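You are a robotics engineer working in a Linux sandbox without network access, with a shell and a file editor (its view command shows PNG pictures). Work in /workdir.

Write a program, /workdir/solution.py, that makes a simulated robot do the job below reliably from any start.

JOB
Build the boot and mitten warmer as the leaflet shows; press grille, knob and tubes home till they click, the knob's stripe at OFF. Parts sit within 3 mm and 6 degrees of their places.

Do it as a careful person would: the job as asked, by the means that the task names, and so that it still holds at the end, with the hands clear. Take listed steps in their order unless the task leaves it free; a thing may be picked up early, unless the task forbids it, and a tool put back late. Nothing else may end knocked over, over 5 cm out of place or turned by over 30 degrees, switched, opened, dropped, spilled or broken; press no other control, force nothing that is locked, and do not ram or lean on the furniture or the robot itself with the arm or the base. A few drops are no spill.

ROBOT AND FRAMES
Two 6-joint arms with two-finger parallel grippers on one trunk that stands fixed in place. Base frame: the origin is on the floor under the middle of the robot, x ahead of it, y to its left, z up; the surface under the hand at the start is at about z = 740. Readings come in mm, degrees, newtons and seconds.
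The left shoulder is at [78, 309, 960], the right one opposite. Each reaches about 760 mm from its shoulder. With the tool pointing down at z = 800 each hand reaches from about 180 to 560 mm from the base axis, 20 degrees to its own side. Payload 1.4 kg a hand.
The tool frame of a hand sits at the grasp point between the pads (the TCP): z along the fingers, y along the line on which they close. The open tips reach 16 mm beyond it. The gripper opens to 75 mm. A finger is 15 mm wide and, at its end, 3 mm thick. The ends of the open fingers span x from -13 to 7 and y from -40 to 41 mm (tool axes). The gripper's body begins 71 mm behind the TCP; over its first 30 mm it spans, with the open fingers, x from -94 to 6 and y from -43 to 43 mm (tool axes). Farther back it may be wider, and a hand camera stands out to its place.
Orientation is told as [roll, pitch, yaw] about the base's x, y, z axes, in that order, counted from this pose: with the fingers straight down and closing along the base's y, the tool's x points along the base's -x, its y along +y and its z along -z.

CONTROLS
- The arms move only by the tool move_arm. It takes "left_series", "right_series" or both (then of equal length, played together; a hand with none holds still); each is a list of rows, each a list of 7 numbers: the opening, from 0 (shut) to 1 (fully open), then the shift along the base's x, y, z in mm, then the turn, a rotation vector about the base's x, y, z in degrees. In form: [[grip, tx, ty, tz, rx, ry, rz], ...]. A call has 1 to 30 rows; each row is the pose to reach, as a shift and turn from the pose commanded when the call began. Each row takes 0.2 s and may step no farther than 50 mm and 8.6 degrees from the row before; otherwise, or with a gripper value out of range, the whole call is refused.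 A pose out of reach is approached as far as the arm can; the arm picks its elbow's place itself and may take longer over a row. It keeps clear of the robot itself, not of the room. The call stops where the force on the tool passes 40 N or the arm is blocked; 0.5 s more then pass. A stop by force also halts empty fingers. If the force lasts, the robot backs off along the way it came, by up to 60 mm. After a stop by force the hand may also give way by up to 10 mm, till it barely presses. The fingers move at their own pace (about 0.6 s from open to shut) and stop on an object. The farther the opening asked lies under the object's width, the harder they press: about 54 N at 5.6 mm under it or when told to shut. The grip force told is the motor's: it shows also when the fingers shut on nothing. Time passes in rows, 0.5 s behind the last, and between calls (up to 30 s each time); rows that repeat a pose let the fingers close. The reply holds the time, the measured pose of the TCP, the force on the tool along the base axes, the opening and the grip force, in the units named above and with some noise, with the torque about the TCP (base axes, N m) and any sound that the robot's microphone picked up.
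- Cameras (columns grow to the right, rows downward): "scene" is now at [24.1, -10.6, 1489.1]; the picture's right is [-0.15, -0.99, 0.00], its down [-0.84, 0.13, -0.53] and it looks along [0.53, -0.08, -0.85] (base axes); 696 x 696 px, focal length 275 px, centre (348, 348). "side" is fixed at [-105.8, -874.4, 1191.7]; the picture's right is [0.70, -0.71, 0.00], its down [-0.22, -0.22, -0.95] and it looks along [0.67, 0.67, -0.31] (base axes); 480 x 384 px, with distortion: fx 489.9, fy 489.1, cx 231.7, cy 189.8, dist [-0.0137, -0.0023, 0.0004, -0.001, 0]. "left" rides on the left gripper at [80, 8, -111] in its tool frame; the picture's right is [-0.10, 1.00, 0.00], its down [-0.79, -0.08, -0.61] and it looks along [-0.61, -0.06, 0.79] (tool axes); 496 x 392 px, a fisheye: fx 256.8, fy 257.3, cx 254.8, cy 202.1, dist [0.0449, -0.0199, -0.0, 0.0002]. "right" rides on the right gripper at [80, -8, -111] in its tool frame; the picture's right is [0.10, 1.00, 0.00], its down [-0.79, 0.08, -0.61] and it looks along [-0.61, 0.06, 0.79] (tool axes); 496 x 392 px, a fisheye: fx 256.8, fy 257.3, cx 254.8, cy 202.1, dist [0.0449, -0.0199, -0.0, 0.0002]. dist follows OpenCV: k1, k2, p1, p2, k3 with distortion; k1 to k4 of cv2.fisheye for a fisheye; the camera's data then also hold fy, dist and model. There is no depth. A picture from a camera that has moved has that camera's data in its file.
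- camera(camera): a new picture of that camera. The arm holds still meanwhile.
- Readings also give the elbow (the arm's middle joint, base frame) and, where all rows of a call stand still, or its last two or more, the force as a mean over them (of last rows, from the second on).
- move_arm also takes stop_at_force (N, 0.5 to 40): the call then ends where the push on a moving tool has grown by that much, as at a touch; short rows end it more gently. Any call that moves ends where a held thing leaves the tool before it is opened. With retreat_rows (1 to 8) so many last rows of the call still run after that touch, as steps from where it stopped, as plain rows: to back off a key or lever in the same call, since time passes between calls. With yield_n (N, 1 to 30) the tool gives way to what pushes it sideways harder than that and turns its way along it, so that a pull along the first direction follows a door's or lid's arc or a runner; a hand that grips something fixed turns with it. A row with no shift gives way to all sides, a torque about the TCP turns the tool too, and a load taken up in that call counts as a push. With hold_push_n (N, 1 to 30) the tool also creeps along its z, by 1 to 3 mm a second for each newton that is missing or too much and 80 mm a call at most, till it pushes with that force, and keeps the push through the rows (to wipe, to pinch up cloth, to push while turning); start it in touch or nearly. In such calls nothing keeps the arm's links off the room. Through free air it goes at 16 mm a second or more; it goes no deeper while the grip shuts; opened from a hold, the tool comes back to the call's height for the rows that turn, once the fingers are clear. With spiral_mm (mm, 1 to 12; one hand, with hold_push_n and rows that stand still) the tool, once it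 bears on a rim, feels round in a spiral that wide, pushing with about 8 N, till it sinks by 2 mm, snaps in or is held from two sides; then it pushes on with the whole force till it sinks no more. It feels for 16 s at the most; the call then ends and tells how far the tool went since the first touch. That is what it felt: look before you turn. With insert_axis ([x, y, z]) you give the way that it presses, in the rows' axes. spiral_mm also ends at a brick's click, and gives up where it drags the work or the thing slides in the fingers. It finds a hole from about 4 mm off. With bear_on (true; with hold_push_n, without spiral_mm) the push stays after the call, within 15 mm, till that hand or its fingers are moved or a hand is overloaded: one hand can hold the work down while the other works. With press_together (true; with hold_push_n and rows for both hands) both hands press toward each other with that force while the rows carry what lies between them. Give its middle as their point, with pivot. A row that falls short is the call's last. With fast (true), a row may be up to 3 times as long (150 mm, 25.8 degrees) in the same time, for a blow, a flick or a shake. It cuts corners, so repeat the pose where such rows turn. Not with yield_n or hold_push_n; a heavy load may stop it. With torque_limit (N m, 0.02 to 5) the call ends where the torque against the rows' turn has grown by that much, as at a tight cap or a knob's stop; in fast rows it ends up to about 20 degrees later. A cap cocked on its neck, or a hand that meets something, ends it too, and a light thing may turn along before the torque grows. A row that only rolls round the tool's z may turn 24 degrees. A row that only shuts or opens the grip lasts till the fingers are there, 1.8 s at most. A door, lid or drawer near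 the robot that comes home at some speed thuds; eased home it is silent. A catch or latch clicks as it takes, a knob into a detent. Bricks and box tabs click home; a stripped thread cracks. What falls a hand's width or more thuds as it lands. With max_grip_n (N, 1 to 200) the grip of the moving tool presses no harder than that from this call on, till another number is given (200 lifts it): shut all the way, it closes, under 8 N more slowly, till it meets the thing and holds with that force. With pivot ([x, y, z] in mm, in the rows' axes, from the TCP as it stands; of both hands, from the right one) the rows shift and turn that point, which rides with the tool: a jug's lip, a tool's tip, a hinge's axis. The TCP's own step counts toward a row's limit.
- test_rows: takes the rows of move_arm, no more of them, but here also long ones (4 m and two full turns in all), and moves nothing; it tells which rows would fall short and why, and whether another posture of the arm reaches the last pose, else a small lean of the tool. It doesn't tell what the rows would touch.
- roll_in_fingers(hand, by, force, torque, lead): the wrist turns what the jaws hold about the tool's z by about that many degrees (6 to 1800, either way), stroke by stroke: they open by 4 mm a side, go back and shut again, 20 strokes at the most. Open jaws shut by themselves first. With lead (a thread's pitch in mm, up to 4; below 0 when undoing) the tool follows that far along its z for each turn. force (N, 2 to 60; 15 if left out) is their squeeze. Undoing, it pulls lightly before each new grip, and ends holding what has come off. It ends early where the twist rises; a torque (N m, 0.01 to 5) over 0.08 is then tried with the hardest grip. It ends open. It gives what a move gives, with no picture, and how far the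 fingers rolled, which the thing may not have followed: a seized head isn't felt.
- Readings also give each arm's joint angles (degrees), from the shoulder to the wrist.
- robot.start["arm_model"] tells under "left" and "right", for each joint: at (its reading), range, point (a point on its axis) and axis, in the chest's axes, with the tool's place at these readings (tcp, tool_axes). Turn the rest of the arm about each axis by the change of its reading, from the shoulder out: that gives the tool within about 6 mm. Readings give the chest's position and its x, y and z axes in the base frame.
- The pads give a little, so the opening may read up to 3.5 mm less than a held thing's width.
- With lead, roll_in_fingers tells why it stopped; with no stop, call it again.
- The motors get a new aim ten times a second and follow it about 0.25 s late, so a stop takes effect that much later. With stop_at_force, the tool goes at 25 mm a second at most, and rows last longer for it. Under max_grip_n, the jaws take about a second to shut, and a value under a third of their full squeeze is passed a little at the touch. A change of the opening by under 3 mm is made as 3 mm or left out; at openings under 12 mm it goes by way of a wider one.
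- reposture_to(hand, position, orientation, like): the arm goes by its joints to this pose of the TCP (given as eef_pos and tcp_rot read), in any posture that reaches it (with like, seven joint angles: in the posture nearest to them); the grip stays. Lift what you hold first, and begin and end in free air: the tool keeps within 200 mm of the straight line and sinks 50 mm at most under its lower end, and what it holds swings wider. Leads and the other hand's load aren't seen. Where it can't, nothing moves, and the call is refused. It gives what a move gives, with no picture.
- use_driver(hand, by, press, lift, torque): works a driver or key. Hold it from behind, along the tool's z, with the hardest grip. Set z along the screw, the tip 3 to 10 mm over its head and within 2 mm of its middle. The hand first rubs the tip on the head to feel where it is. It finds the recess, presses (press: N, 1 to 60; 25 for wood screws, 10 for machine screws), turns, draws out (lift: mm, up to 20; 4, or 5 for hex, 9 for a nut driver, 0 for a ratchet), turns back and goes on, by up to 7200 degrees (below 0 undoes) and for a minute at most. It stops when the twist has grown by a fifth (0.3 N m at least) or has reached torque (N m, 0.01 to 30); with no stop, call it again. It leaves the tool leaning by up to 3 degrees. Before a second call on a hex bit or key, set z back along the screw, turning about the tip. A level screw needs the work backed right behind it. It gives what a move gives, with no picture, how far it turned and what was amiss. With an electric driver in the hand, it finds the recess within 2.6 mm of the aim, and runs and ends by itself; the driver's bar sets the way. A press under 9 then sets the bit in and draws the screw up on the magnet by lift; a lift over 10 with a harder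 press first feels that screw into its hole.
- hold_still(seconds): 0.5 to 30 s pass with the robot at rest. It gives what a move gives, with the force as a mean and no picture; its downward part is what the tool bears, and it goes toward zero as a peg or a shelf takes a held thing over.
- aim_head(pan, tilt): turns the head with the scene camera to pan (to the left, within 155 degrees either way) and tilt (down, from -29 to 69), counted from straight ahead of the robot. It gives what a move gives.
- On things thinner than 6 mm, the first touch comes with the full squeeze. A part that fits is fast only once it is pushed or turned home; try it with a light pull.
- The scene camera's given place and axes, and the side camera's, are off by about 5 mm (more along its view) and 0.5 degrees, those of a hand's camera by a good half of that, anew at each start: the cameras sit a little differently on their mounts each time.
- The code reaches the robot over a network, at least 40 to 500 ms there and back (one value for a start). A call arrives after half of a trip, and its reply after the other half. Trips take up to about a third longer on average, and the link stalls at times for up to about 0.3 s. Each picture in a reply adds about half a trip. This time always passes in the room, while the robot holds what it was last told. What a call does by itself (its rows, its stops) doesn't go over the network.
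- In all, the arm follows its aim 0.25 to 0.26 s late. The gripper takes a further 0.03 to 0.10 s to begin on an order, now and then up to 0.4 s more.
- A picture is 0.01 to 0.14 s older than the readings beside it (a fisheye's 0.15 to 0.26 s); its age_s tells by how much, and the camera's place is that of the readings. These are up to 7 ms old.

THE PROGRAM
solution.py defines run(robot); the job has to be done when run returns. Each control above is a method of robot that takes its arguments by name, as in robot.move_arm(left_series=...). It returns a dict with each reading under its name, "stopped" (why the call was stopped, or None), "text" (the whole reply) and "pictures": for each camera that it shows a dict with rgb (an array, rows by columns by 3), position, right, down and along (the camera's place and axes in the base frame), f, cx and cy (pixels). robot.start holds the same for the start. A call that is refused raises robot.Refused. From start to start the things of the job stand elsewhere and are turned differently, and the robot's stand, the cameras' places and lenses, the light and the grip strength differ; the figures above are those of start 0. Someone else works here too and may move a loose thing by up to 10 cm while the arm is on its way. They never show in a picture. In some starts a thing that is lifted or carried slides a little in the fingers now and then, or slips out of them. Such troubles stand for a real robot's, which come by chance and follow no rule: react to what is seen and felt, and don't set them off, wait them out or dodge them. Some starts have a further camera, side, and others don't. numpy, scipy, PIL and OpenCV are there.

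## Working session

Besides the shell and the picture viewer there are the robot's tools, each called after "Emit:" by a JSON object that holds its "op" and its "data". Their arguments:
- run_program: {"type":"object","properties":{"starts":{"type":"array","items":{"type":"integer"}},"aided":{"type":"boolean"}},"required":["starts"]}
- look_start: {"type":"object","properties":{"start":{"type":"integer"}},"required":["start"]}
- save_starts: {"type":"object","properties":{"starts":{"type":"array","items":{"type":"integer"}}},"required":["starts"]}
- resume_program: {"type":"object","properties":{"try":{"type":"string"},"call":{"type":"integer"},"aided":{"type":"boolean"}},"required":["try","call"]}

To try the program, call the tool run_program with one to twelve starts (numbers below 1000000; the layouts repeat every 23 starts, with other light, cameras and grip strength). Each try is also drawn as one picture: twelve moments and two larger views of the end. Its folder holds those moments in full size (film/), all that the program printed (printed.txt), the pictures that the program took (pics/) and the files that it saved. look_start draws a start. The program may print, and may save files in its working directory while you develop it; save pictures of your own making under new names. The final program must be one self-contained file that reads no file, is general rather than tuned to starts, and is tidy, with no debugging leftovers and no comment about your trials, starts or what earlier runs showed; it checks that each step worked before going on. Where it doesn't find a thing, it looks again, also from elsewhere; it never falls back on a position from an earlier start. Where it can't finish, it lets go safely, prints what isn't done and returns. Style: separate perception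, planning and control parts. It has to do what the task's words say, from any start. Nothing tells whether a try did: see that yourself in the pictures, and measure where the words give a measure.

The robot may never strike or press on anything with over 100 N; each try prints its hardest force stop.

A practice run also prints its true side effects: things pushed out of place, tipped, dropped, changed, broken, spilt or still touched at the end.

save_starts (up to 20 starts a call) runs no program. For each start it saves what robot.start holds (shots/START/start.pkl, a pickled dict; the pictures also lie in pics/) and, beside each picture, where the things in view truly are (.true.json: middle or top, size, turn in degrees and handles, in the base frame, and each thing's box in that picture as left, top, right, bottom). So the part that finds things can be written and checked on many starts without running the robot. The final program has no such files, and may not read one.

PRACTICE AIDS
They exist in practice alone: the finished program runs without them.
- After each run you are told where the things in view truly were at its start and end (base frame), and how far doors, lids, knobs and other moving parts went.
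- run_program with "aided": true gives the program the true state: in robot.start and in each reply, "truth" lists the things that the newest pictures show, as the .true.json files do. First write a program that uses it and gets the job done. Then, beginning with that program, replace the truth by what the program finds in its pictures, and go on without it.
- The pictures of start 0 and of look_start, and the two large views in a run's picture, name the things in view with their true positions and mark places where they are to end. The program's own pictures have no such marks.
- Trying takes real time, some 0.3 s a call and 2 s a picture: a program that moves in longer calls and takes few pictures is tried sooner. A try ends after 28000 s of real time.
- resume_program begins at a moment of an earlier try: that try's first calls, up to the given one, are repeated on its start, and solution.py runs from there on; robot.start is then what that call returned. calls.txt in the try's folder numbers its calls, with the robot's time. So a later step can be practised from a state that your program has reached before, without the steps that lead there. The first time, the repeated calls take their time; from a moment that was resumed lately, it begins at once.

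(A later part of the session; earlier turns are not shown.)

Emit:
{"op": "run_program", "data": {"starts": [430,423,401,413,414,415,416,417,418,419,420,421], "aided": true}}

```text
start 430: the program ran to its end; ended at 1082 s after 501 calls; force stops 0; side effects: none; picture: runs/045_start430/film.png
truly, at the start (base frame, mm): blower base middle [565.0, -71.0, 773.0], turned 1.0 degrees; fan impeller middle [377.0, 75.0, 753.0], turned 103.0 degrees; charcoal cartridge middle [366.0, -75.0, 760.0], turned -96.0 degrees; charcoal cartridge middle [358.0, -352.0, 760.0], turned 130.0 degrees; boot nozzle middle [435.0, -432.0, 774.0], turned -151.0 degrees; mitten nozzle middle [569.0, -188.0, 779.0], turned -61.0 degrees; mitten nozzle middle [501.0, -212.0, 779.0], turned 30.0 degrees; boot nozzle middle [430.0, -257.0, 774.0], turned -119.0 degrees; long air tube middle [771.0, 236.0, 756.0], turned -58.0 degrees; short air tube middle [548.0, 219.0, 763.0], turned 147.0 degrees; short air tube middle [698.0, 57.0, 756.0], turned 147.0 degrees; long air tube middle [544.0, 269.0, 762.0], turned -104.0 degrees; fan grille middle [443.0, 365.0, 750.0], turned 98.0 degrees; timer knob middle [721.0, -369.0, 749.0], turned 64.0 degrees; nozzle rack middle [550.0, -370.0, 749.0], turned -90.0 degrees; tube board middle [630.0, 254.0, 753.0], turned -111.0 degrees
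truly, at the end (base frame, mm): blower base middle [565.0, -71.0, 773.0], turned 1.0 degrees; fan impeller middle [470.0, -106.0, 788.0], turned 73.0 degrees; charcoal cartridge middle [545.0, -105.0, 795.0], turned -156.0 degrees; charcoal cartridge middle [601.0, -104.0, 795.0], turned -178.0 degrees; boot nozzle middle [675.0, -31.0, 927.0], turned -53.0 degrees; mitten nozzle middle [527.0, -33.0, 886.0], turned -143.0 degrees; mitten nozzle middle [601.0, -32.0, 886.0], turned 32.0 degrees; boot nozzle middle [453.0, -34.0, 927.0], turned -59.0 degrees; long air tube middle [675.0, -31.0, 843.0], turned 104.0 degrees; short air tube middle [527.0, -33.0, 820.0], turned 91.0 degrees; short air tube middle [601.0, -32.0, 820.0], turned -47.0 degrees; long air tube middle [453.0, -34.0, 843.0], turned -14.0 degrees; fan grille middle [470.0, -106.0, 799.0], turned 76.0 degrees; timer knob middle [670.0, -103.0, 805.0], turned 1.0 degrees
[501 1082s] UNDONE [] real 1676s cpu 94s pics 120

start 423: the program ran to its end; ended at 1324 s after 634 calls; force stops 0; side effects: none; picture: runs/045_start423/film.png
truly, at the start (base frame, mm): blower base middle [547.0, -76.0, 773.0], turned -93.0 degrees; fan impeller middle [408.0, -107.0, 753.0], turned -18.0 degrees; charcoal cartridge middle [722.0, -227.0, 760.0], turned -108.0 degrees; charcoal cartridge middle [450.0, -487.0, 760.0], turned -6.0 degrees; boot nozzle middle [474.0, -382.0, 774.0], turned -150.0 degrees; mitten nozzle middle [453.0, -292.0, 779.0], turned 48.0 degrees; mitten nozzle middle [386.0, -396.0, 779.0], turned -75.0 degrees; boot nozzle middle [794.0, -370.0, 774.0], turned 26.0 degrees; long air tube middle [495.0, 311.0, 756.0], turned 23.0 degrees; short air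 tube middle [538.0, 194.0, 763.0], turned -74.0 degrees; short air tube middle [513.0, 132.0, 756.0], turned 54.0 degrees; long air tube middle [617.0, 302.0, 768.0], turned 63.0 degrees; fan grille middle [411.0, 195.0, 750.0], turned -44.0 degrees; timer knob middle [460.0, -540.0, 749.0], turned 45.0 degrees; tube board middle [600.0, 245.0, 753.0], turned -94.0 degrees
truly, at the end (base frame, mm): blower base middle [547.0, -76.0, 773.0], turned -93.0 degrees; fan impeller middle [518.0, 20.0, 788.0], turned 24.0 degrees; charcoal cartridge middle [514.0, -53.0, 795.0], turned -149.0 degrees; charcoal cartridge middle [511.0, -110.0, 795.0], turned 36.0 degrees; boot nozzle middle [580.0, -189.0, 927.0], turned -160.0 degrees; mitten nozzle middle [587.0, -41.0, 886.0], turned 37.0 degrees; mitten nozzle middle [583.0, -115.0, 886.0], turned -10.0 degrees; boot nozzle middle [754.0, -364.0, 763.0], turned 80.0 degrees; long air tube middle [591.0, 33.0, 843.0], turned -133.0 degrees; short air tube middle [587.0, -41.0, 820.0], turned -172.0 degrees; short air tube middle [583.0, -115.0, 820.0], turned 178.0 degrees; long air tube middle [579.0, -189.0, 843.0], turned 174.0 degrees; fan grille middle [518.0, 21.0, 799.0], turned 88.0 degrees; timer knob middle [508.0, -179.0, 805.0], turned -94.0 degrees
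[441 848s] Setback: the fingers did not close on the boot nozzle.
[452 871s] Setback: the boot nozzle lies otherwise than planned.
[462 894s] Setback: the boot nozzle lies otherwise than planned.
[472 917s] Setback: the boot nozzle lies otherwise than planned.
[482 940s] Setback: the boot nozzle lies otherwise than planned.
[492 963s] Setback: the boot nozzle lies otherwise than planned.
[502 986s] Setback: the boot nozzle lies otherwise than planned.
[512 1010s] Setback: the boot nozzle lies otherwise than planned.
[522 1035s] Setback: the boot nozzle lies otherwise than planned.
[532 1060s] Setback: the boot nozzle lies otherwise than planned.
[542 1085s] Setback: the boot nozzle lies otherwise than planned.
[552 1109s] Setback: the boot nozzle lies otherwise than planned.
[562 1136s] Setback: the boot nozzle lies otherwise than planned.
[572 1162s] Setback: the boot nozzle lies otherwise than planned.
[582 1187s] Setback: the boot nozzle lies otherwise than planned.
[592 1213s] Setback: the boot nozzle lies otherwise than planned.
[602 1239s] Setback: the boot nozzle lies otherwise than planned.
[612 1265s] Setback: the boot nozzle lies otherwise than planned.
[622 1291s] Setback: the boot nozzle lies otherwise than planned.
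[632 1318s] Setback: the boot nozzle lies otherwise than planned.
[634 1324s] UNDONE ['boot nozzle'] real 1982s cpu 194s pics 161

start 401: the program ran to its end; ended at 901 s after 431 calls; force stops 0; side effects: none; picture: runs/045_start401/film.png
truly, at the start (base frame, mm): blower base middle [492.0, 24.0, 773.0], turned -95.0 degrees; fan impeller middle [306.0, 185.0, 753.0], turned -75.0 degrees; charcoal cartridge middle [278.0, -106.0, 760.0], turned 21.0 degrees; charcoal cartridge middle [651.0, -178.0, 760.0], turned 119.0 degrees; boot nozzle middle [411.0, -456.0, 774.0], turned 74.0 degrees; mitten nozzle middle [403.0, -206.0, 779.0], turned 88.0 degrees; mitten nozzle middle [318.0, -34.0, 779.0], turned -140.0 degrees; boot nozzle middle [391.0, -380.0, 774.0], turned -125.0 degrees; long air tube middle [419.0, 558.0, 756.0], turned -144.0 degrees; short air tube middle [558.0, 347.0, 756.0], turned 99.0 degrees; short air tube middle [422.0, 282.0, 764.0], turned -62.0 degrees; long air tube middle [410.0, 384.0, 764.0], turned -107.0 degrees; fan grille middle [380.0, 457.0, 750.0], turned 70.0 degrees; timer knob middle [337.0, -266.0, 749.0], turned 98.0 degrees; tube board middle [474.0, 369.0, 753.0], turned -86.0 degrees; nozzle rack middle [500.0, -320.0, 749.0], turned -90.0 degrees
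truly, at the end (base frame, mm): blower base middle [492.0, 24.0, 773.0], turned -95.0 degrees; fan impeller middle [466.0, 121.0, 788.0], turned -88.0 degrees; charcoal cartridge middle [455.0, -10.0, 795.0], turned 2.0 degrees; charcoal cartridge middle [460.0, 46.0, 795.0], turned -164.0 degrees; boot nozzle middle [539.0, 131.0, 927.0], turned 122.0 degrees; mitten nozzle middle [526.0, -17.0, 886.0], turned 75.0 degrees; mitten nozzle middle [533.0, 58.0, 886.0], turned -152.0 degrees; boot nozzle middle [521.0, -90.0, 927.0], turned -108.0 degrees; long air tube middle [521.0, -90.0, 843.0], turned 70.0 degrees; short air tube middle [527.0, -16.0, 820.0], turned 56.0 degrees; short air tube middle [533.0, 57.0, 820.0], turned 134.0 degrees; long air tube middle [539.0, 131.0, 843.0], turned -7.0 degrees; fan grille middle [466.0, 121.0, 799.0], turned -174.0 degrees; timer knob middle [449.0, -78.0, 805.0], turned -95.0 degrees; tube board middle [474.0, 369.0, 753.0], turned -86.0 degrees
[431 901s] UNDONE [] real 1403s cpu 49s pics 100

start 413: the program ran to its end; ended at 996 s after 465 calls; force stops 0; side effects: none; picture: runs/045_start413/film.png
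truly, at the start (base frame, mm): blower base middle [442.0, 68.0, 773.0], turned -20.0 degrees; fan impeller middle [297.0, 317.0, 753.0], turned 179.0 degrees; charcoal cartridge middle [267.0, -143.0, 760.0], turned 87.0 degrees; charcoal cartridge middle [544.0, -392.0, 760.0], turned -95.0 degrees; boot nozzle middle [537.0, -286.0, 774.0], turned -174.0 degrees; mitten nozzle middle [332.0, -326.0, 779.0], turned 100.0 degrees; mitten nozzle middle [362.0, -480.0, 779.0], turned -151.0 degrees; boot nozzle middle [306.0, -226.0, 774.0], turned 24.0 degrees; long air tube middle [526.0, 495.0, 756.0], turned 58.0 degrees; short air tube middle [344.0, 274.0, 756.0], turned 18.0 degrees; short air tube middle [555.0, 277.0, 763.0], turned -132.0 degrees; long air tube middle [564.0, 433.0, 763.0], turned -114.0 degrees; fan grille middle [286.0, 441.0, 750.0], turned -28.0 degrees; timer knob middle [475.0, -88.0, 749.0], turned -88.0 degrees; nozzle rack middle [450.0, -270.0, 749.0], turned -90.0 degrees; tube board middle [495.0, 336.0, 753.0], turned -88.0 degrees
truly, at the end (base frame, mm): blower base middle [442.0, 68.0, 773.0], turned -20.0 degrees; fan impeller middle [342.0, 70.0, 788.0], turned 65.0 degrees; charcoal cartridge middle [411.0, 44.0, 795.0], turned -76.0 degrees; charcoal cartridge middle [464.0, 24.0, 795.0], turned 177.0 degrees; boot nozzle middle [559.0, 65.0, 927.0], turned -172.0 degrees; mitten nozzle middle [490.0, 91.0, 886.0], turned 125.0 degrees; mitten nozzle middle [421.0, 117.0, 886.0], turned -28.0 degrees; boot nozzle middle [351.0, 143.0, 927.0], turned 25.0 degrees; long air tube middle [559.0, 65.0, 843.0], turned 36.0 degrees; short air tube middle [421.0, 117.0, 820.0], turned -4.0 degrees; short air tube middle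 [490.0, 91.0, 820.0], turned 148.0 degrees; long air tube middle [351.0, 143.0, 843.0], turned 141.0 degrees; fan grille middle [341.0, 70.0, 799.0], turned 79.0 degrees; timer knob middle [529.0, 0.0, 805.0], turned -18.0 degrees; nozzle rack middle [450.0, -270.0, 749.0], turned -90.0 degrees; tube board middle [495.0, 336.0, 753.0], turned -88.0 degrees
[314 670s] Setback: the long tube slipped out of the fingers.
[465 996s] UNDONE [] real 1563s cpu 59s pics 113

start 414: the program ran to its end; ended at 945 s after 467 calls; force stops 0; side effects: none; picture: runs/045_start414/film.png
truly, at the start (base frame, mm): blower base middle [537.0, -80.0, 773.0], turned -90.0 degrees; fan impeller middle [357.0, -56.0, 753.0], turned -165.0 degrees; charcoal cartridge middle [405.0, -191.0, 760.0], turned -70.0 degrees; charcoal cartridge middle [385.0, -381.0, 760.0], turned -78.0 degrees; boot nozzle middle [626.0, -543.0, 774.0], turned 49.0 degrees; mitten nozzle middle [348.0, -170.0, 779.0], turned 169.0 degrees; mitten nozzle middle [363.0, -309.0, 779.0], turned -132.0 degrees; boot nozzle middle [656.0, -292.0, 774.0], turned 177.0 degrees; long air tube middle [454.0, 302.0, 756.0], turned 141.0 degrees; short air tube middle [499.0, 181.0, 756.0], turned 0.0 degrees; short air tube middle [616.0, 149.0, 762.0], turned -134.0 degrees; long air tube middle [624.0, 281.0, 763.0], turned -64.0 degrees; fan grille middle [373.0, 263.0, 750.0], turned 155.0 degrees; timer knob middle [422.0, -127.0, 749.0], turned 101.0 degrees; tube board middle [552.0, 275.0, 753.0], turned -89.0 degrees; nozzle rack middle [550.0, -370.0, 749.0], turned -90.0 degrees
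truly, at the end (base frame, mm): blower base middle [537.0, -80.0, 773.0], turned -90.0 degrees; charcoal cartridge middle [503.0, -60.0, 795.0], turned -153.0 degrees; charcoal cartridge middle [503.0, -116.0, 795.0], turned -48.0 degrees; boot nozzle middle [575.0, 31.0, 927.0], turned 125.0 degrees; mitten nozzle middle [575.0, -117.0, 886.0], turned 91.0 degrees; mitten nozzle middle [575.0, -42.0, 886.0], turned -5.0 degrees; boot nozzle middle [575.0, -191.0, 927.0], turned 147.0 degrees; long air tube middle [575.0, 31.0, 843.0], turned 17.0 degrees; short air tube middle [575.0, -117.0, 820.0], turned 147.0 degrees; short air tube middle [575.0, -43.0, 820.0], turned 103.0 degrees; long air tube middle [575.0, -191.0, 843.0], turned 122.0 degrees; fan grille middle [503.0, 15.0, 799.0], turned -146.0 degrees; timer knob middle [503.0, -185.0, 805.0], turned -90.0 degrees
[357 728s] Setback: stopped in row 6 (left hand): the held thing left the tool; the commanded pose is now the measured one.
[467 945s] UNDONE [] real 1516s cpu 70s pics 110

start 415: the program ran to its end; ended at 952 s after 462 calls; force stops 0; side effects: none; picture: runs/045_start415/film.png
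truly, at the start (base frame, mm): blower base middle [430.0, 30.0, 773.0], turned -93.0 degrees; fan impeller middle [344.0, 259.0, 753.0], turned -88.0 degrees; charcoal cartridge middle [283.0, 68.0, 760.0], turned 166.0 degrees; charcoal cartridge middle [373.0, -385.0, 760.0], turned 162.0 degrees; boot nozzle middle [262.0, -109.0, 774.0], turned 38.0 degrees; mitten nozzle middle [333.0, -251.0, 779.0], turned -37.0 degrees; mitten nozzle middle [627.0, -382.0, 779.0], turned 115.0 degrees; boot nozzle middle [259.0, -15.0, 774.0], turned 123.0 degrees; long air tube middle [398.0, 431.0, 756.0], turned -26.0 degrees; short air tube middle [539.0, 298.0, 756.0], turned 174.0 degrees; short air tube middle [563.0, 238.0, 756.0], turned 127.0 degrees; long air tube middle [591.0, 359.0, 756.0], turned 35.0 degrees; fan grille middle [328.0, 378.0, 750.0], turned 100.0 degrees; timer knob middle [276.0, -346.0, 749.0], turned -165.0 degrees; nozzle rack middle [450.0, -270.0, 749.0], turned -90.0 degrees; tube board middle [495.0, 368.0, 753.0], turned -97.0 degrees
truly, at the end (base frame, mm): blower base middle [430.0, 30.0, 773.0], turned -93.0 degrees; fan impeller middle [400.0, 126.0, 788.0], turned -97.0 degrees; charcoal cartridge middle [397.0, 51.0, 795.0], turned -24.0 degrees; charcoal cartridge middle [394.0, -5.0, 795.0], turned 32.0 degrees; boot nozzle middle [463.0, -82.0, 927.0], turned 25.0 degrees; mitten nozzle middle [466.0, -8.0, 886.0], turned 104.0 degrees; mitten nozzle middle [469.0, 65.0, 886.0], turned 135.0 degrees; boot nozzle middle [473.0, 139.0, 927.0], turned 135.0 degrees; long air tube middle [463.0, -83.0, 843.0], turned -87.0 degrees; short air tube middle [469.0, 65.0, 820.0], turned -14.0 degrees; short air tube middle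 [466.0, -9.0, 820.0], turned 51.0 degrees; long air tube middle [473.0, 139.0, 843.0], turned -25.0 degrees; fan grille middle [400.0, 126.0, 799.0], turned 142.0 degrees; timer knob middle [391.0, -74.0, 805.0], turned -93.0 degrees; tube board middle [495.0, 368.0, 753.0], turned -97.0 degrees; nozzle rack middle [450.0, -270.0, 749.0], turned -90.0 degrees
[462 952s] UNDONE [] real 1467s cpu 76s pics 112

start 416: the program ran to its end; ended at 912 s after 473 calls; force stops 0; side effects: none; picture: runs/045_start416/film.png
truly, at the start (base frame, mm): blower base middle [504.0, -13.0, 773.0], turned 168.0 degrees; fan impeller middle [439.0, 158.0, 753.0], turned -172.0 degrees; charcoal cartridge middle [359.0, -154.0, 760.0], turned -6.0 degrees; charcoal cartridge middle [282.0, -91.0, 760.0], turned -115.0 degrees; boot nozzle middle [671.0, -284.0, 774.0], turned 39.0 degrees; mitten nozzle middle [366.0, -315.0, 779.0], turned -125.0 degrees; mitten nozzle middle [588.0, -373.0, 779.0], turned -121.0 degrees; boot nozzle middle [350.0, -244.0, 774.0], turned -83.0 degrees; long air tube middle [581.0, 445.0, 765.0], turned -124.0 degrees; short air tube middle [473.0, 408.0, 768.0], turned 100.0 degrees; short air tube middle [401.0, 256.0, 756.0], turned -167.0 degrees; long air tube middle [592.0, 381.0, 762.0], turned -102.0 degrees; fan grille middle [357.0, 253.0, 750.0], turned 88.0 degrees; timer knob middle [415.0, -246.0, 749.0], turned 47.0 degrees; tube board middle [502.0, 412.0, 753.0], turned -116.0 degrees; nozzle rack middle [500.0, -270.0, 749.0], turned -90.0 degrees
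truly, at the end (base frame, mm): blower base middle [504.0, -13.0, 773.0], turned 168.0 degrees; fan impeller middle [604.0, 1.0, 788.0], turned -145.0 degrees; charcoal cartridge middle [531.0, 17.0, 795.0], turned 4.0 degrees; charcoal cartridge middle [475.0, 27.0, 795.0], turned 174.0 degrees; boot nozzle middle [604.0, -73.0, 927.0], turned 36.0 degrees; mitten nozzle middle [460.0, -42.0, 886.0], turned -93.0 degrees; mitten nozzle middle [532.0, -58.0, 886.0], turned -49.0 degrees; boot nozzle middle [388.0, -27.0, 927.0], turned -117.0 degrees; long air tube middle [387.0, -27.0, 843.0], turned -17.0 degrees; short air tube middle [532.0, -58.0, 820.0], turned -130.0 degrees; short air tube middle [459.0, -42.0, 820.0], turned -172.0 degrees; long air tube middle [604.0, -73.0, 843.0], turned 167.0 degrees; fan grille middle [604.0, 1.0, 799.0], turned 135.0 degrees; timer knob middle [408.0, 42.0, 805.0], turned 168.0 degrees; tube board middle [502.0, 412.0, 753.0], turned -116.0 degrees
[473 912s] UNDONE [] real 1429s cpu 55s pics 114

start 417: the program ran to its end; ended at 1102 s after 481 calls; force stops 0; side effects: none; picture: runs/045_start417/film.png
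truly, at the start (base frame, mm): blower base middle [480.0, 46.0, 773.0], turned -134.0 degrees; fan impeller middle [302.0, 459.0, 753.0], turned 24.0 degrees; charcoal cartridge middle [275.0, -119.0, 760.0], turned -154.0 degrees; charcoal cartridge middle [345.0, -268.0, 760.0], turned -127.0 degrees; boot nozzle middle [602.0, -358.0, 774.0], turned 168.0 degrees; mitten nozzle middle [281.0, -200.0, 779.0], turned 159.0 degrees; mitten nozzle middle [411.0, -451.0, 779.0], turned -42.0 degrees; boot nozzle middle [278.0, -21.0, 774.0], turned -23.0 degrees; long air tube middle [582.0, 641.0, 756.0], turned 65.0 degrees; short air tube middle [626.0, 377.0, 756.0], turned -51.0 degrees; short air tube middle [471.0, 298.0, 756.0], turned 74.0 degrees; long air tube middle [554.0, 451.0, 768.0], turned 92.0 degrees; fan grille middle [300.0, 275.0, 750.0], turned -98.0 degrees; timer knob middle [322.0, -344.0, 749.0], turned 116.0 degrees; nozzle rack middle [450.0, -270.0, 749.0], turned -90.0 degrees; tube board middle [540.0, 381.0, 753.0], turned -75.0 degrees
truly, at the end (base frame, mm): blower base middle [480.0, 46.0, 773.0], turned -134.0 degrees; fan impeller middle [521.0, 139.0, 788.0], turned 167.0 degrees; charcoal cartridge middle [469.0, 85.0, 795.0], turned -168.0 degrees; charcoal cartridge middle [430.0, 44.0, 795.0], turned 114.0 degrees; boot nozzle middle [431.0, -60.0, 927.0], turned -101.0 degrees; mitten nozzle middle [482.0, -7.0, 886.0], turned 47.0 degrees; mitten nozzle middle [533.0, 47.0, 886.0], turned 43.0 degrees; boot nozzle middle [584.0, 100.0, 927.0], turned 106.0 degrees; long air tube middle [431.0, -60.0, 843.0], turned -44.0 degrees; short air tube middle [482.0, -7.0, 820.0], turned 114.0 degrees; short air tube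 middle [533.0, 47.0, 820.0], turned 16.0 degrees; long air tube middle [584.0, 100.0, 843.0], turned -1.0 degrees; fan grille middle [521.0, 138.0, 799.0], turned 61.0 degrees; timer knob middle [383.0, -6.0, 805.0], turned -134.0 degrees; nozzle rack middle [450.0, -270.0, 749.0], turned -90.0 degrees; tube board middle [540.0, 381.0, 753.0], turned -75.0 degrees
[98 222s] Setback: the knob is not as expected.
[481 1102s] UNDONE [] real 1626s cpu 73s pics 116

start 418: the program ran to its end; ended at 978 s after 502 calls; force stops 0; side effects: none; picture: runs/045_start418/film.png
truly, at the start (base frame, mm): blower base middle [462.0, 7.0, 773.0], turned -180.0 degrees; fan impeller middle [487.0, 168.0, 753.0], turned 16.0 degrees; charcoal cartridge middle [390.0, -241.0, 760.0], turned 68.0 degrees; charcoal cartridge middle [376.0, -386.0, 760.0], turned 98.0 degrees; boot nozzle middle [506.0, -213.0, 780.0], turned 27.0 degrees; mitten nozzle middle [276.0, -208.0, 779.0], turned -160.0 degrees; mitten nozzle middle [531.0, -135.0, 779.0], turned 103.0 degrees; boot nozzle middle [334.0, -137.0, 774.0], turned 4.0 degrees; long air tube middle [479.0, 507.0, 756.0], turned -19.0 degrees; short air tube middle [569.0, 303.0, 762.0], turned 25.0 degrees; short air tube middle [420.0, 319.0, 756.0], turned 135.0 degrees; long air tube middle [506.0, 412.0, 768.0], turned 96.0 degrees; fan grille middle [329.0, 333.0, 750.0], turned 178.0 degrees; timer knob middle [378.0, -438.0, 749.0], turned 88.0 degrees; nozzle rack middle [503.0, -312.0, 749.0], turned -92.0 degrees; tube board middle [519.0, 352.0, 753.0], turned -108.0 degrees
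truly, at the end (base frame, mm): blower base middle [462.0, 7.0, 773.0], turned -180.0 degrees; fan impeller middle [557.0, 41.0, 788.0], turned 45.0 degrees; charcoal cartridge middle [482.0, 40.0, 795.0], turned 129.0 degrees; charcoal cartridge middle [427.0, 40.0, 795.0], turned 8.0 degrees; boot nozzle middle [574.0, -31.0, 927.0], turned -10.0 degrees; mitten nozzle middle [425.0, -32.0, 886.0], turned -174.0 degrees; mitten nozzle middle [500.0, -31.0, 886.0], turned 126.0 degrees; boot nozzle middle [352.0, -32.0, 927.0], turned 28.0 degrees; long air tube middle [352.0, -32.0, 843.0], turned -15.0 degrees; short air tube middle [426.0, -31.0, 820.0], turned -155.0 degrees; short air tube middle [500.0, -31.0, 820.0], turned 138.0 degrees; long air tube middle [574.0, -31.0, 843.0], turned -174.0 degrees; fan grille middle [557.0, 41.0, 799.0], turned -122.0 degrees; timer knob middle [357.0, 40.0, 805.0], turned -180.0 degrees; tube board middle [519.0, 352.0, 753.0], turned -108.0 degrees; nozzle rack middle [502.0, -312.0, 749.0], turned -92.0 degrees
[502 978s] UNDONE [] real 1570s cpu 85s pics 120

start 419: the program ran to its end; ended at 863 s after 436 calls; force stops 0; side effects: none; picture: runs/045_start419/film.png
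truly, at the start (base frame, mm): blower base middle [541.0, -23.0, 773.0], turned -89.0 degrees; fan impeller middle [369.0, 67.0, 753.0], turned 130.0 degrees; charcoal cartridge middle [687.0, -409.0, 760.0], turned 20.0 degrees; charcoal cartridge middle [427.0, -431.0, 760.0], turned 15.0 degrees; boot nozzle middle [652.0, -321.0, 774.0], turned -61.0 degrees; mitten nozzle middle [408.0, -146.0, 779.0], turned 52.0 degrees; mitten nozzle middle [425.0, -537.0, 779.0], turned -114.0 degrees; boot nozzle middle [419.0, -369.0, 774.0], turned 106.0 degrees; long air tube middle [563.0, 499.0, 756.0], turned -87.0 degrees; short air tube middle [407.0, 278.0, 756.0], turned -136.0 degrees; short air tube middle [578.0, 192.0, 768.0], turned -15.0 degrees; long air tube middle [595.0, 324.0, 765.0], turned 119.0 degrees; fan grille middle [408.0, 346.0, 750.0], turned -17.0 degrees; timer knob middle [511.0, -512.0, 749.0], turned -10.0 degrees; tube board middle [544.0, 297.0, 753.0], turned -89.0 degrees
truly, at the end (base frame, mm): blower base middle [541.0, -23.0, 773.0], turned -89.0 degrees; fan impeller middle [506.0, 71.0, 788.0], turned -11.0 degrees; charcoal cartridge middle [507.0, -4.0, 795.0], turned 103.0 degrees; charcoal cartridge middle [508.0, -60.0, 795.0], turned -119.0 degrees; boot nozzle middle [577.0, 88.0, 927.0], turned -44.0 degrees; mitten nozzle middle [580.0, -60.0, 886.0], turned 83.0 degrees; mitten nozzle middle [578.0, 14.0, 886.0], turned -75.0 degrees; boot nozzle middle [582.0, -133.0, 927.0], turned 167.0 degrees; long air tube middle [577.0, 88.0, 843.0], turned 9.0 degrees; short air tube middle [578.0, 14.0, 820.0], turned 1.0 degrees; short air tube middle [580.0, -60.0, 820.0], turned -161.0 degrees; long air tube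 middle [581.0, -133.0, 843.0], turned 160.0 degrees; fan grille middle [505.0, 71.0, 799.0], turned -38.0 degrees; timer knob middle [509.0, -129.0, 805.0], turned -86.0 degrees
[436 863s] UNDONE [] real 1376s cpu 56s pics 105

start 420: the program ran to its end; ended at 1085 s after 518 calls; force stops 0; side effects: none; picture: runs/045_start420/film.png
truly, at the start (base frame, mm): blower base middle [419.0, -81.0, 773.0], turned -90.0 degrees; fan impeller middle [279.0, -217.0, 753.0], turned 117.0 degrees; charcoal cartridge middle [472.0, -594.0, 760.0], turned -54.0 degrees; charcoal cartridge middle [579.0, -432.0, 760.0], turned 67.0 degrees; boot nozzle middle [630.0, -291.0, 774.0], turned 106.0 degrees; mitten nozzle middle [336.0, -299.0, 779.0], turned 20.0 degrees; mitten nozzle middle [410.0, -613.0, 779.0], turned -111.0 degrees; boot nozzle middle [393.0, -456.0, 774.0], turned -144.0 degrees; long air tube middle [469.0, 398.0, 763.0], turned -111.0 degrees; short air tube middle [479.0, 274.0, 756.0], turned 144.0 degrees; short air tube middle [516.0, 209.0, 756.0], turned 16.0 degrees; long air tube middle [559.0, 355.0, 768.0], turned 113.0 degrees; fan grille middle [410.0, 267.0, 750.0], turned 89.0 degrees; timer knob middle [417.0, -332.0, 749.0], turned -103.0 degrees; nozzle rack middle [500.0, -420.0, 749.0], turned -90.0 degrees; tube board middle [586.0, 288.0, 753.0], turned -69.0 degrees
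truly, at the end (base frame, mm): blower base middle [419.0, -81.0, 773.0], turned -90.0 degrees; fan impeller middle [385.0, 14.0, 788.0], turned 156.0 degrees; charcoal cartridge middle [385.0, -117.0, 795.0], turned -1.0 degrees; charcoal cartridge middle [385.0, -61.0, 795.0], turned 59.0 degrees; boot nozzle middle [457.0, 31.0, 927.0], turned -169.0 degrees; mitten nozzle middle [457.0, -118.0, 886.0], turned 73.0 degrees; mitten nozzle middle [457.0, -44.0, 886.0], turned -88.0 degrees; boot nozzle middle [457.0, -192.0, 927.0], turned -54.0 degrees; long air tube middle [456.0, 30.0, 843.0], turned 106.0 degrees; short air tube middle [457.0, -118.0, 820.0], turned -162.0 degrees; short air tube middle [457.0, -44.0, 820.0], turned 85.0 degrees; long air tube middle [457.0, -192.0, 843.0], turned -165.0 degrees; fan grille middle [385.0, 14.0, 799.0], turned -16.0 degrees; timer knob middle [385.0, -186.0, 805.0], turned -90.0 degrees; nozzle rack middle [500.0, -420.0, 749.0], turned -90.0 degrees
[518 1085s] UNDONE [] real 1692s cpu 77s pics 121

start 421: the program ran to its end; ended at 1021 s after 463 calls; force stops 0; side effects: none; picture: runs/045_start421/film.png
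truly, at the start (base frame, mm): blower base middle [363.0, 36.0, 773.0], turned -94.0 degrees; fan impeller middle [629.0, 388.0, 753.0], turned -40.0 degrees; charcoal cartridge middle [540.0, -9.0, 760.0], turned -88.0 degrees; charcoal cartridge middle [659.0, -117.0, 760.0], turned -150.0 degrees; boot nozzle middle [601.0, -21.0, 774.0], turned 102.0 degrees; mitten nozzle middle [502.0, 61.0, 779.0], turned 139.0 degrees; mitten nozzle middle [584.0, -426.0, 779.0], turned 8.0 degrees; boot nozzle middle [370.0, -174.0, 774.0], turned -141.0 degrees; long air tube middle [518.0, 591.0, 762.0], turned 10.0 degrees; short air tube middle [427.0, 394.0, 756.0], turned -176.0 degrees; short air tube middle [421.0, 303.0, 756.0], turned 163.0 degrees; long air tube middle [429.0, 535.0, 756.0], turned 166.0 degrees; fan grille middle [341.0, 368.0, 750.0], turned 40.0 degrees; timer knob middle [401.0, -293.0, 749.0], turned -119.0 degrees; nozzle rack middle [500.0, -220.0, 749.0], turned -90.0 degrees; tube board middle [504.0, 400.0, 753.0], turned -88.0 degrees
truly, at the end (base frame, mm): blower base middle [363.0, 36.0, 773.0], turned -94.0 degrees; fan impeller middle [336.0, 133.0, 788.0], turned -6.0 degrees; charcoal cartridge middle [326.0, 3.0, 795.0], turned -174.0 degrees; charcoal cartridge middle [330.0, 58.0, 795.0], turned -57.0 degrees; boot nozzle middle [409.0, 144.0, 927.0], turned 62.0 degrees; mitten nozzle middle [404.0, 70.0, 886.0], turned -176.0 degrees; mitten nozzle middle [398.0, -3.0, 886.0], turned 10.0 degrees; boot nozzle middle [394.0, -77.0, 927.0], turned -115.0 degrees; long air tube middle [393.0, -78.0, 843.0], turned 122.0 degrees; short air tube middle [403.0, 70.0, 820.0], turned 102.0 degrees; short air tube middle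 [398.0, -4.0, 820.0], turned -129.0 degrees; long air tube middle [408.0, 144.0, 843.0], turned -41.0 degrees; fan grille middle [336.0, 133.0, 799.0], turned 171.0 degrees; timer knob middle [322.0, -67.0, 805.0], turned -94.0 degrees; tube board middle [504.0, 400.0, 753.0], turned -88.0 degrees
[463 1021s] UNDONE [] real 1601s cpu 70s pics 107
```

```bash
cd /workdir; ls; ls runs | tail -5; ls runs/045_start423 | head -50; wc -l src/*.py
```

```text
build.py
cal.pkl
cal2.pkl
cases
dev
montage.py
old
pics
runs
shots
solution.py
src
start0
t1.py
t10.py
t11.py
t12.py
t2.py
t3.py
t4.py
t5.py
t6.py
t7.py
t8.py
t9.py
view
045_start419
045_start420
045_start421
045_start423
045_start430
calls.pkl
calls.txt
film
film.png
log.txt
pics
printed.txt
solution.py
state0.pkl
state112.pkl
state138.pkl
state165.pkl
state206.pkl
state234.pkl
state260.pkl
state285.pkl
state310.pkl
state342.pkl
state368.pkl
state404.pkl
state42.pkl
state430.pkl
state443.pkl
state453.pkl
state463.pkl
state473.pkl
state483.pkl
state493.pkl
state503.pkl
state513.pkl
state523.pkl
state533.pkl
state543.pkl
state553.pkl
state563.pkl
state573.pkl
state583.pkl
state593.pkl
state603.pkl
state613.pkl
state623.pkl
state84.pkl
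v003.jpg
v006.jpg
v009.jpg
v012.jpg
v015.jpg
v018.jpg
v021.jpg
v025.jpg
   212 src/a_geometry.py
   171 src/b_robot.py
   401 src/c_kit.py
   124 src/d_calibration.py
   366 src/e_vision.py
   429 src/f_perception.py
   473 src/g_planning.py
   234 src/h_control.py
   601 src/i_job.py
  3011 total
```

```bash
cd /workdir; awk -v a=400 -v b=520 '{n=substr($0,2,4)+0; if(n>=a&&n<=b)print}' runs/045_start423/log.txt | cut -c1-260 | head -220
```

```text
[400   777]   TEXT move_arm None snap
[400   777]   steer: aim [-0.2 -2.7] F 21.0 h -16.2 circ 0 -> [ -0.6  -2.5 -16.8] w 30.4 
[400   777]   press_home: press: True 
[402   780]   let_go:  
[404   781]   look: right base True sup 0.90 vis 0.24 moved 1.6mm 0.1d surprise 1.5 
[404   781]   measure_seated: long tube True sup 0.94 vis 0.63 moved 1.2mm 0.1d lean 0.1 ERR [0.2 0.3 0.7] tilt est 0 true 0 
[404   781] supply ======== boot nozzle (real 1326s, 95 pics)
[404   781]  survey 
[406   785]   look: scene base True sup 0.98 vis 0.67 moved 0.9mm 0.2d surprise 0.6 
[406   785]  survey: lost: [] 
[406   785]  next_move: boot nozzle right cost 2.6 sure True from [ 468. -395.  776.] lean 30 roll 0 to (111.0, 38.0) lean 30 hold -0 open 57 
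[409   791]  look: right base False  
[409   791]  measure: boot nozzle True sup 0.91 vis 1.00 moved 2.4mm 0.9d [ 466.7 -395.9  778.1] lean 1 ERR [-2.6 -1.2  4.1] tilt est 1 true 0 
[409   791]  measure: rack True sup 0.79 vis 0.88 moved 0.8mm 0.2d [ 595.5 -382.9  758. ] lean 0  
[409   791]  next_move: boot nozzle right cost 2.6 sure True from [ 467. -396.  778.] lean 30 roll -0 to (111.0, 38.0) lean 30 hold -0 open 57 
[413   798]  look: right base False  
[413   798]  measure: boot nozzle True sup 0.70 vis 1.00 moved 3.9mm 2.0d [ 468.2 -395.2  774.6] lean 2 ERR [-1.1 -0.5  0.6] tilt est 2 true 0 
[416   805]  grip: width 44.2 at [-0.2  0.   7.6] ax -30.0 -0.0 
[419   808]  look: right base False  
[419   808]  measure_held: sup 0.85 vis 0.57 moved 0.5mm 1.1d at [-0.6  0.1  7.4] ax -29.0 0.5 ERR [-0.6 -0.6  0.1] tilt est 2 true 1 
[419   808]  fit 
[423   815]   look: right base True sup 0.87 vis 0.27 moved 1.0mm 0.6d surprise 2.0 
[423   815]   measure_held: sup 0.93 vis 0.56 moved 0.7mm 0.4d at [-0.3 -0.   6.9] ax -29.7 0.1 ERR [-0.8  0.2  0.6] tilt est 1 true 3 
[423   815]   measure_seated: long tube True sup 0.91 vis 0.52 moved 0.2mm 0.3d lean 0.3 ERR [ 0.3  0.1 -0.5] tilt est 0 true 0 
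[425   820]   steer: aim [0. 0.] F 0.0 h -4.5 circ 0 -> [ 0.7 -0.1 -5.2] w 44.2 
[426   823]   steer: aim [ 0.7 -0.1] F 0.0 h -12.5 circ 0 -> [  0.9   0.2 -11.1] w 44.2 
[426   823]   mount: seek: True 
[428   825]   let_go:  
[430   826]   look: right base True sup 0.86 vis 0.24 moved 0.7mm 0.4d surprise 1.4 
[430   826]   measure_seated: boot nozzle True sup 0.73 vis 0.82 moved 1.2mm 0.2d lean 0.3 ERR [-0.6  0.5  0.3] tilt est 0 true 0 
[430   826] supply ======== boot nozzle (real 1384s, 101 pics)
[430   826]  survey 
[430   826]   route: right 103 min gap 7 
[432   830]   look: scene base True sup 0.96 vis 0.67 moved 1.7mm 0.2d surprise 0.9 
[432   830]  survey: lost: [] 
[432   830]  next_move: boot nozzle right cost 27.5 sure False from [ 790. -383.  774.] lean 65 roll -0 to [460. 160. 774.] lean 65 hold 29 open 54 
[435   836]  look: right base False  
[435   836]  measure: boot nozzle True sup 0.92 vis 1.00 moved 3.0mm 0.0d [ 787.6 -382.8  773.8] lean 0 ERR [-2.2 -1.2 -0.2] tilt est 0 true 0 
[435   836]  next_move: boot nozzle right cost 25.6 sure False from [ 788. -383.  774.] lean 63 roll 0 to [460. 160. 774.] lean 63 hold 25 open 54 
[439   843]  look: right base False  
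[439   843]  measure: boot nozzle True sup 0.79 vis 1.00 moved 2.0mm 0.3d [ 789.5 -382.3  773.6] lean 0 ERR [-0.3 -0.7 -0.4] tilt est 0 true 0 
[441   848] Setback: the fingers did not close on the boot nozzle.
[441   848] clear_hands 
[443   850] supply ======== boot nozzle (real 1410s, 104 pics)
[443   850]  survey 
[443   850]   route: right 106 min gap 10 
[445   854]   look: scene base True sup 0.96 vis 0.67 moved 1.5mm 0.2d surprise 0.8 
[445   854]   is_there: boot nozzle False [ 789.5 -382.3  773.6] lean 0 ERR [39.8 -6.8 10.6] tilt est 0 true 90 
[445   854]   find: boot nozzle [ 749.5 -375.5  763. ] lean 89 ERR [-0.2  0.3 -0. ] tilt est 89 true 90 
[445   854]  survey: lost: [] 
[445   854]  next_move: boot nozzle right cost 11.8 sure True from [ 749. -375.  763.] lean 49 roll -0 to [ 460. -340.  774.] lean 40 hold 19 open 57 
[448   861]  look: right base False  
[448   861]  measure: boot nozzle True sup 0.69 vis 1.00 moved 3.9mm 1.7d [ 748.9 -375.   762.5] lean 87 ERR [-0.7  0.8 -0.5] tilt est 87 true 90 
[448   861]  next_move: boot nozzle right cost 12.1 sure True from [ 749. -375.  762.] lean 47 roll 7 to [ 460. -340.  774.] lean 40 hold 19 open 57 
[452   871]  look: right base False  
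[452   871]  measure: boot nozzle True sup 0.91 vis 1.00 moved 4.1mm 1.9d [ 734.4 -373.4  762.8] lean 95 ERR [-15.2   2.4  -0.2] tilt est 85 true 90 
[452   871] Setback: the boot nozzle lies otherwise than planned.
[452   871] clear_hands 
[453   873] supply ======== boot nozzle (real 1437s, 107 pics)
[453   873]  survey 
[455   876]   look: scene base True sup 0.96 vis 0.67 moved 1.4mm 0.2d surprise 0.8 
[455   876]  survey: lost: [] 
[455   876]  next_move: None 
[458   881]  look: right base False  
[458   881]  measure: boot nozzle True sup 0.92 vis 1.00 moved 5.6mm 2.7d [ 749.  -375.2  762. ] lean 87 ERR [-0.5  0.5 -1. ] tilt est 87 true 90 
[458   881]  next_move: boot nozzle right cost 15.9 sure True from [ 749. -375.  762.] lean 47 roll 8 to [ 460. -340.  774.] lean 40 hold 19 open 57 cpu 5s
[462   894]  look: right base False  
[462   894]  measure: boot nozzle True sup 0.87 vis 1.00 moved 4.4mm 2.5d [ 734.6 -372.8  762.7] lean 95 ERR [-14.9   3.   -0.3] tilt est 85 true 90 
[462   894] Setback: the boot nozzle lies otherwise than planned.
[462   894] clear_hands 
[463   896] supply ======== boot nozzle (real 1463s, 110 pics)
[463   896]  survey 
[465   899]   look: scene base True sup 0.97 vis 0.67 moved 1.2mm 0.2d surprise 0.7 
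[465   899]  survey: lost: [] 
[465   899]  next_move: None 
[468   904]  look: right base False  
[468   904]  measure: boot nozzle True sup 0.92 vis 1.00 moved 5.2mm 2.1d [ 749.1 -374.5  762. ] lean 87 ERR [-0.4  1.1 -1. ] tilt est 87 true 90 
[468   904]  next_move: boot nozzle right cost 19.0 sure True from [ 749. -375.  762.] lean 47 roll -5 to [ 460. -340.  774.] lean 40 hold 19 open 57 cpu 5s
[472   917]  look: right base False  
[472   917]  measure: boot nozzle True sup 0.93 vis 1.00 moved 4.4mm 2.0d [ 734.1 -373.1  763. ] lean 96 ERR [-15.4   2.6   0. ] tilt est 84 true 90 
[472   917] Setback: the boot nozzle lies otherwise than planned.
[472   917] clear_hands 
[473   918] supply ======== boot nozzle (real 1490s, 113 pics)
[473   918]  survey 
[475   922]   look: scene base True sup 0.97 vis 0.67 moved 1.2mm 0.2d surprise 0.7 
[475   922]  survey: lost: [] 
[475   922]  next_move: None 
[478   927]  look: right base False  
[478   927]  measure: boot nozzle True sup 0.92 vis 1.00 moved 5.5mm 3.2d [ 748.9 -374.5  762.3] lean 87 ERR [-0.6  1.  -0.7] tilt est 87 true 90 
[478   927]  next_move: boot nozzle right cost 20.4 sure True from [ 749. -375.  762.] lean 49 roll 18 to [ 460. -340.  774.] lean 40 hold 19 open 57 cpu 5s
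[482   940]  look: right base False  
[482   940]  measure: boot nozzle True sup 0.95 vis 1.00 moved 4.4mm 2.9d [ 734.4 -373.5  762.5] lean 95 ERR [-15.    2.1  -0.5] tilt est 85 true 90 
[482   940] Setback: the boot nozzle lies otherwise than planned.
[482   940] clear_hands 
[483   942] supply ======== boot nozzle (real 1521s, 116 pics)
[483   942]  survey 
[485   946]   look: scene base True sup 0.97 vis 0.67 moved 1.1mm 0.2d surprise 0.6 
[485   946]  survey: lost: [] 
[485   946]  next_move: None 
[488   950]  look: right base False  
[488   950]  measure: boot nozzle True sup 0.92 vis 1.00 moved 5.3mm 2.3d [ 749.  -375.5  762. ] lean 87 ERR [-0.5  0.  -1. ] tilt est 87 true 90 
[488   950]  next_move: boot nozzle right cost 24.5 sure True from [ 749. -375.  762.] lean 50 roll 22 to [ 460. -340.  774.] lean 40 hold 19 open 57 cpu 5s
[492   963]  look: right base False  
[492   963]  measure: boot nozzle True sup 0.88 vis 1.00 moved 4.0mm 3.7d [ 734.5 -372.9  762.6] lean 95 ERR [-15.    2.7  -0.4] tilt est 85 true 90 
[492   963] Setback: the boot nozzle lies otherwise than planned.
[492   963] clear_hands 
[493   965] supply ======== boot nozzle (real 1556s, 119 pics)
[493   965]  survey 
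[495   969]   look: scene base True sup 0.98 vis 0.67 moved 1.0mm 0.2d surprise 0.6 
[495   969]  survey: lost: [] 
[495   969]  next_move: None 
[498   973]  look: right base False  
[498   973]  measure: boot nozzle True sup 0.95 vis 1.00 moved 5.3mm 2.5d [ 748.6 -374.3  762. ] lean 87 ERR [-0.8  1.2 -1. ] tilt est 87 true 90 
[498   973]  next_move: boot nozzle right cost 24.7 sure True from [ 749. -374.  762.] lean 47 roll -6 to [ 460. -340.  774.] lean 40 hold 19 open 57 cpu 5s
[502   986]  look: right base False  
[502   986]  measure: boot nozzle True sup 0.95 vis 1.00 moved 4.6mm 1.8d [ 734.  -373.2  763. ] lean 96 ERR [-15.5   2.3  -0. ] tilt est 84 true 90 
[502   986] Setback: the boot nozzle lies otherwise than planned.
[502   986] clear_hands 
[503   988] supply ======== boot nozzle (real 1589s, 122 pics)
[503   988]  survey 
[505   992]   look: scene base True sup 0.98 vis 0.67 moved 1.0mm 0.2d surprise 0.6 
[505   992]  survey: lost: [] 
[505   992]  next_move: None 
[508   997]  look: right base False  
[508   997]  measure: boot nozzle True sup 0.92 vis 1.00 moved 5.4mm 2.4d [ 749.  -374.7  762.1] lean 87 ERR [-0.4  0.7 -0.9] tilt est 87 true 90 
[508   997]  next_move: boot nozzle right cost 29.6 sure True from [ 749. -375.  762.] lean 49 roll 18 to [ 460. -340.  774.] lean 40 hold 19 open 57 cpu 5s
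[508   997]  drawing_stroke: None 
[512  1010]  look: right base False  
[512  1010]  measure: boot nozzle True sup 0.88 vis 1.00 moved 3.8mm 2.9d [ 734.6 -372.7  762.6] lean 94 ERR [-14.8   2.7  -0.4] tilt est 86 true 90 
[512  1010] Setback: the boot nozzle lies otherwise than planned.
[512  1010] clear_hands 
[513  1012] supply ======== boot nozzle (real 1617s, 125 pics)
[513  1012]  survey 
[515  1015]   look: scene base True sup 0.97 vis 0.67 moved 0.9mm 0.2d surprise 0.6 
[515  1015]  survey: lost: [] 
[515  1015]  next_move: None 
[518  1020]  look: right base False  
[518  1020]  measure: boot nozzle True sup 0.93 vis 1.00 moved 5.4mm 1.8d [ 749.  -375.   762.1] lean 87 ERR [-0.4  0.3 -0.9] tilt est 87 true 90 
[518  1020]  next_move: boot nozzle right cost 29.8 sure True from [ 749. -375.  762.] lean 47 roll -7 to [ 460. -340.  774.] lean 40 hold 19 open 57 cpu 6s
[518  1020]  drawing_stroke: None 
```

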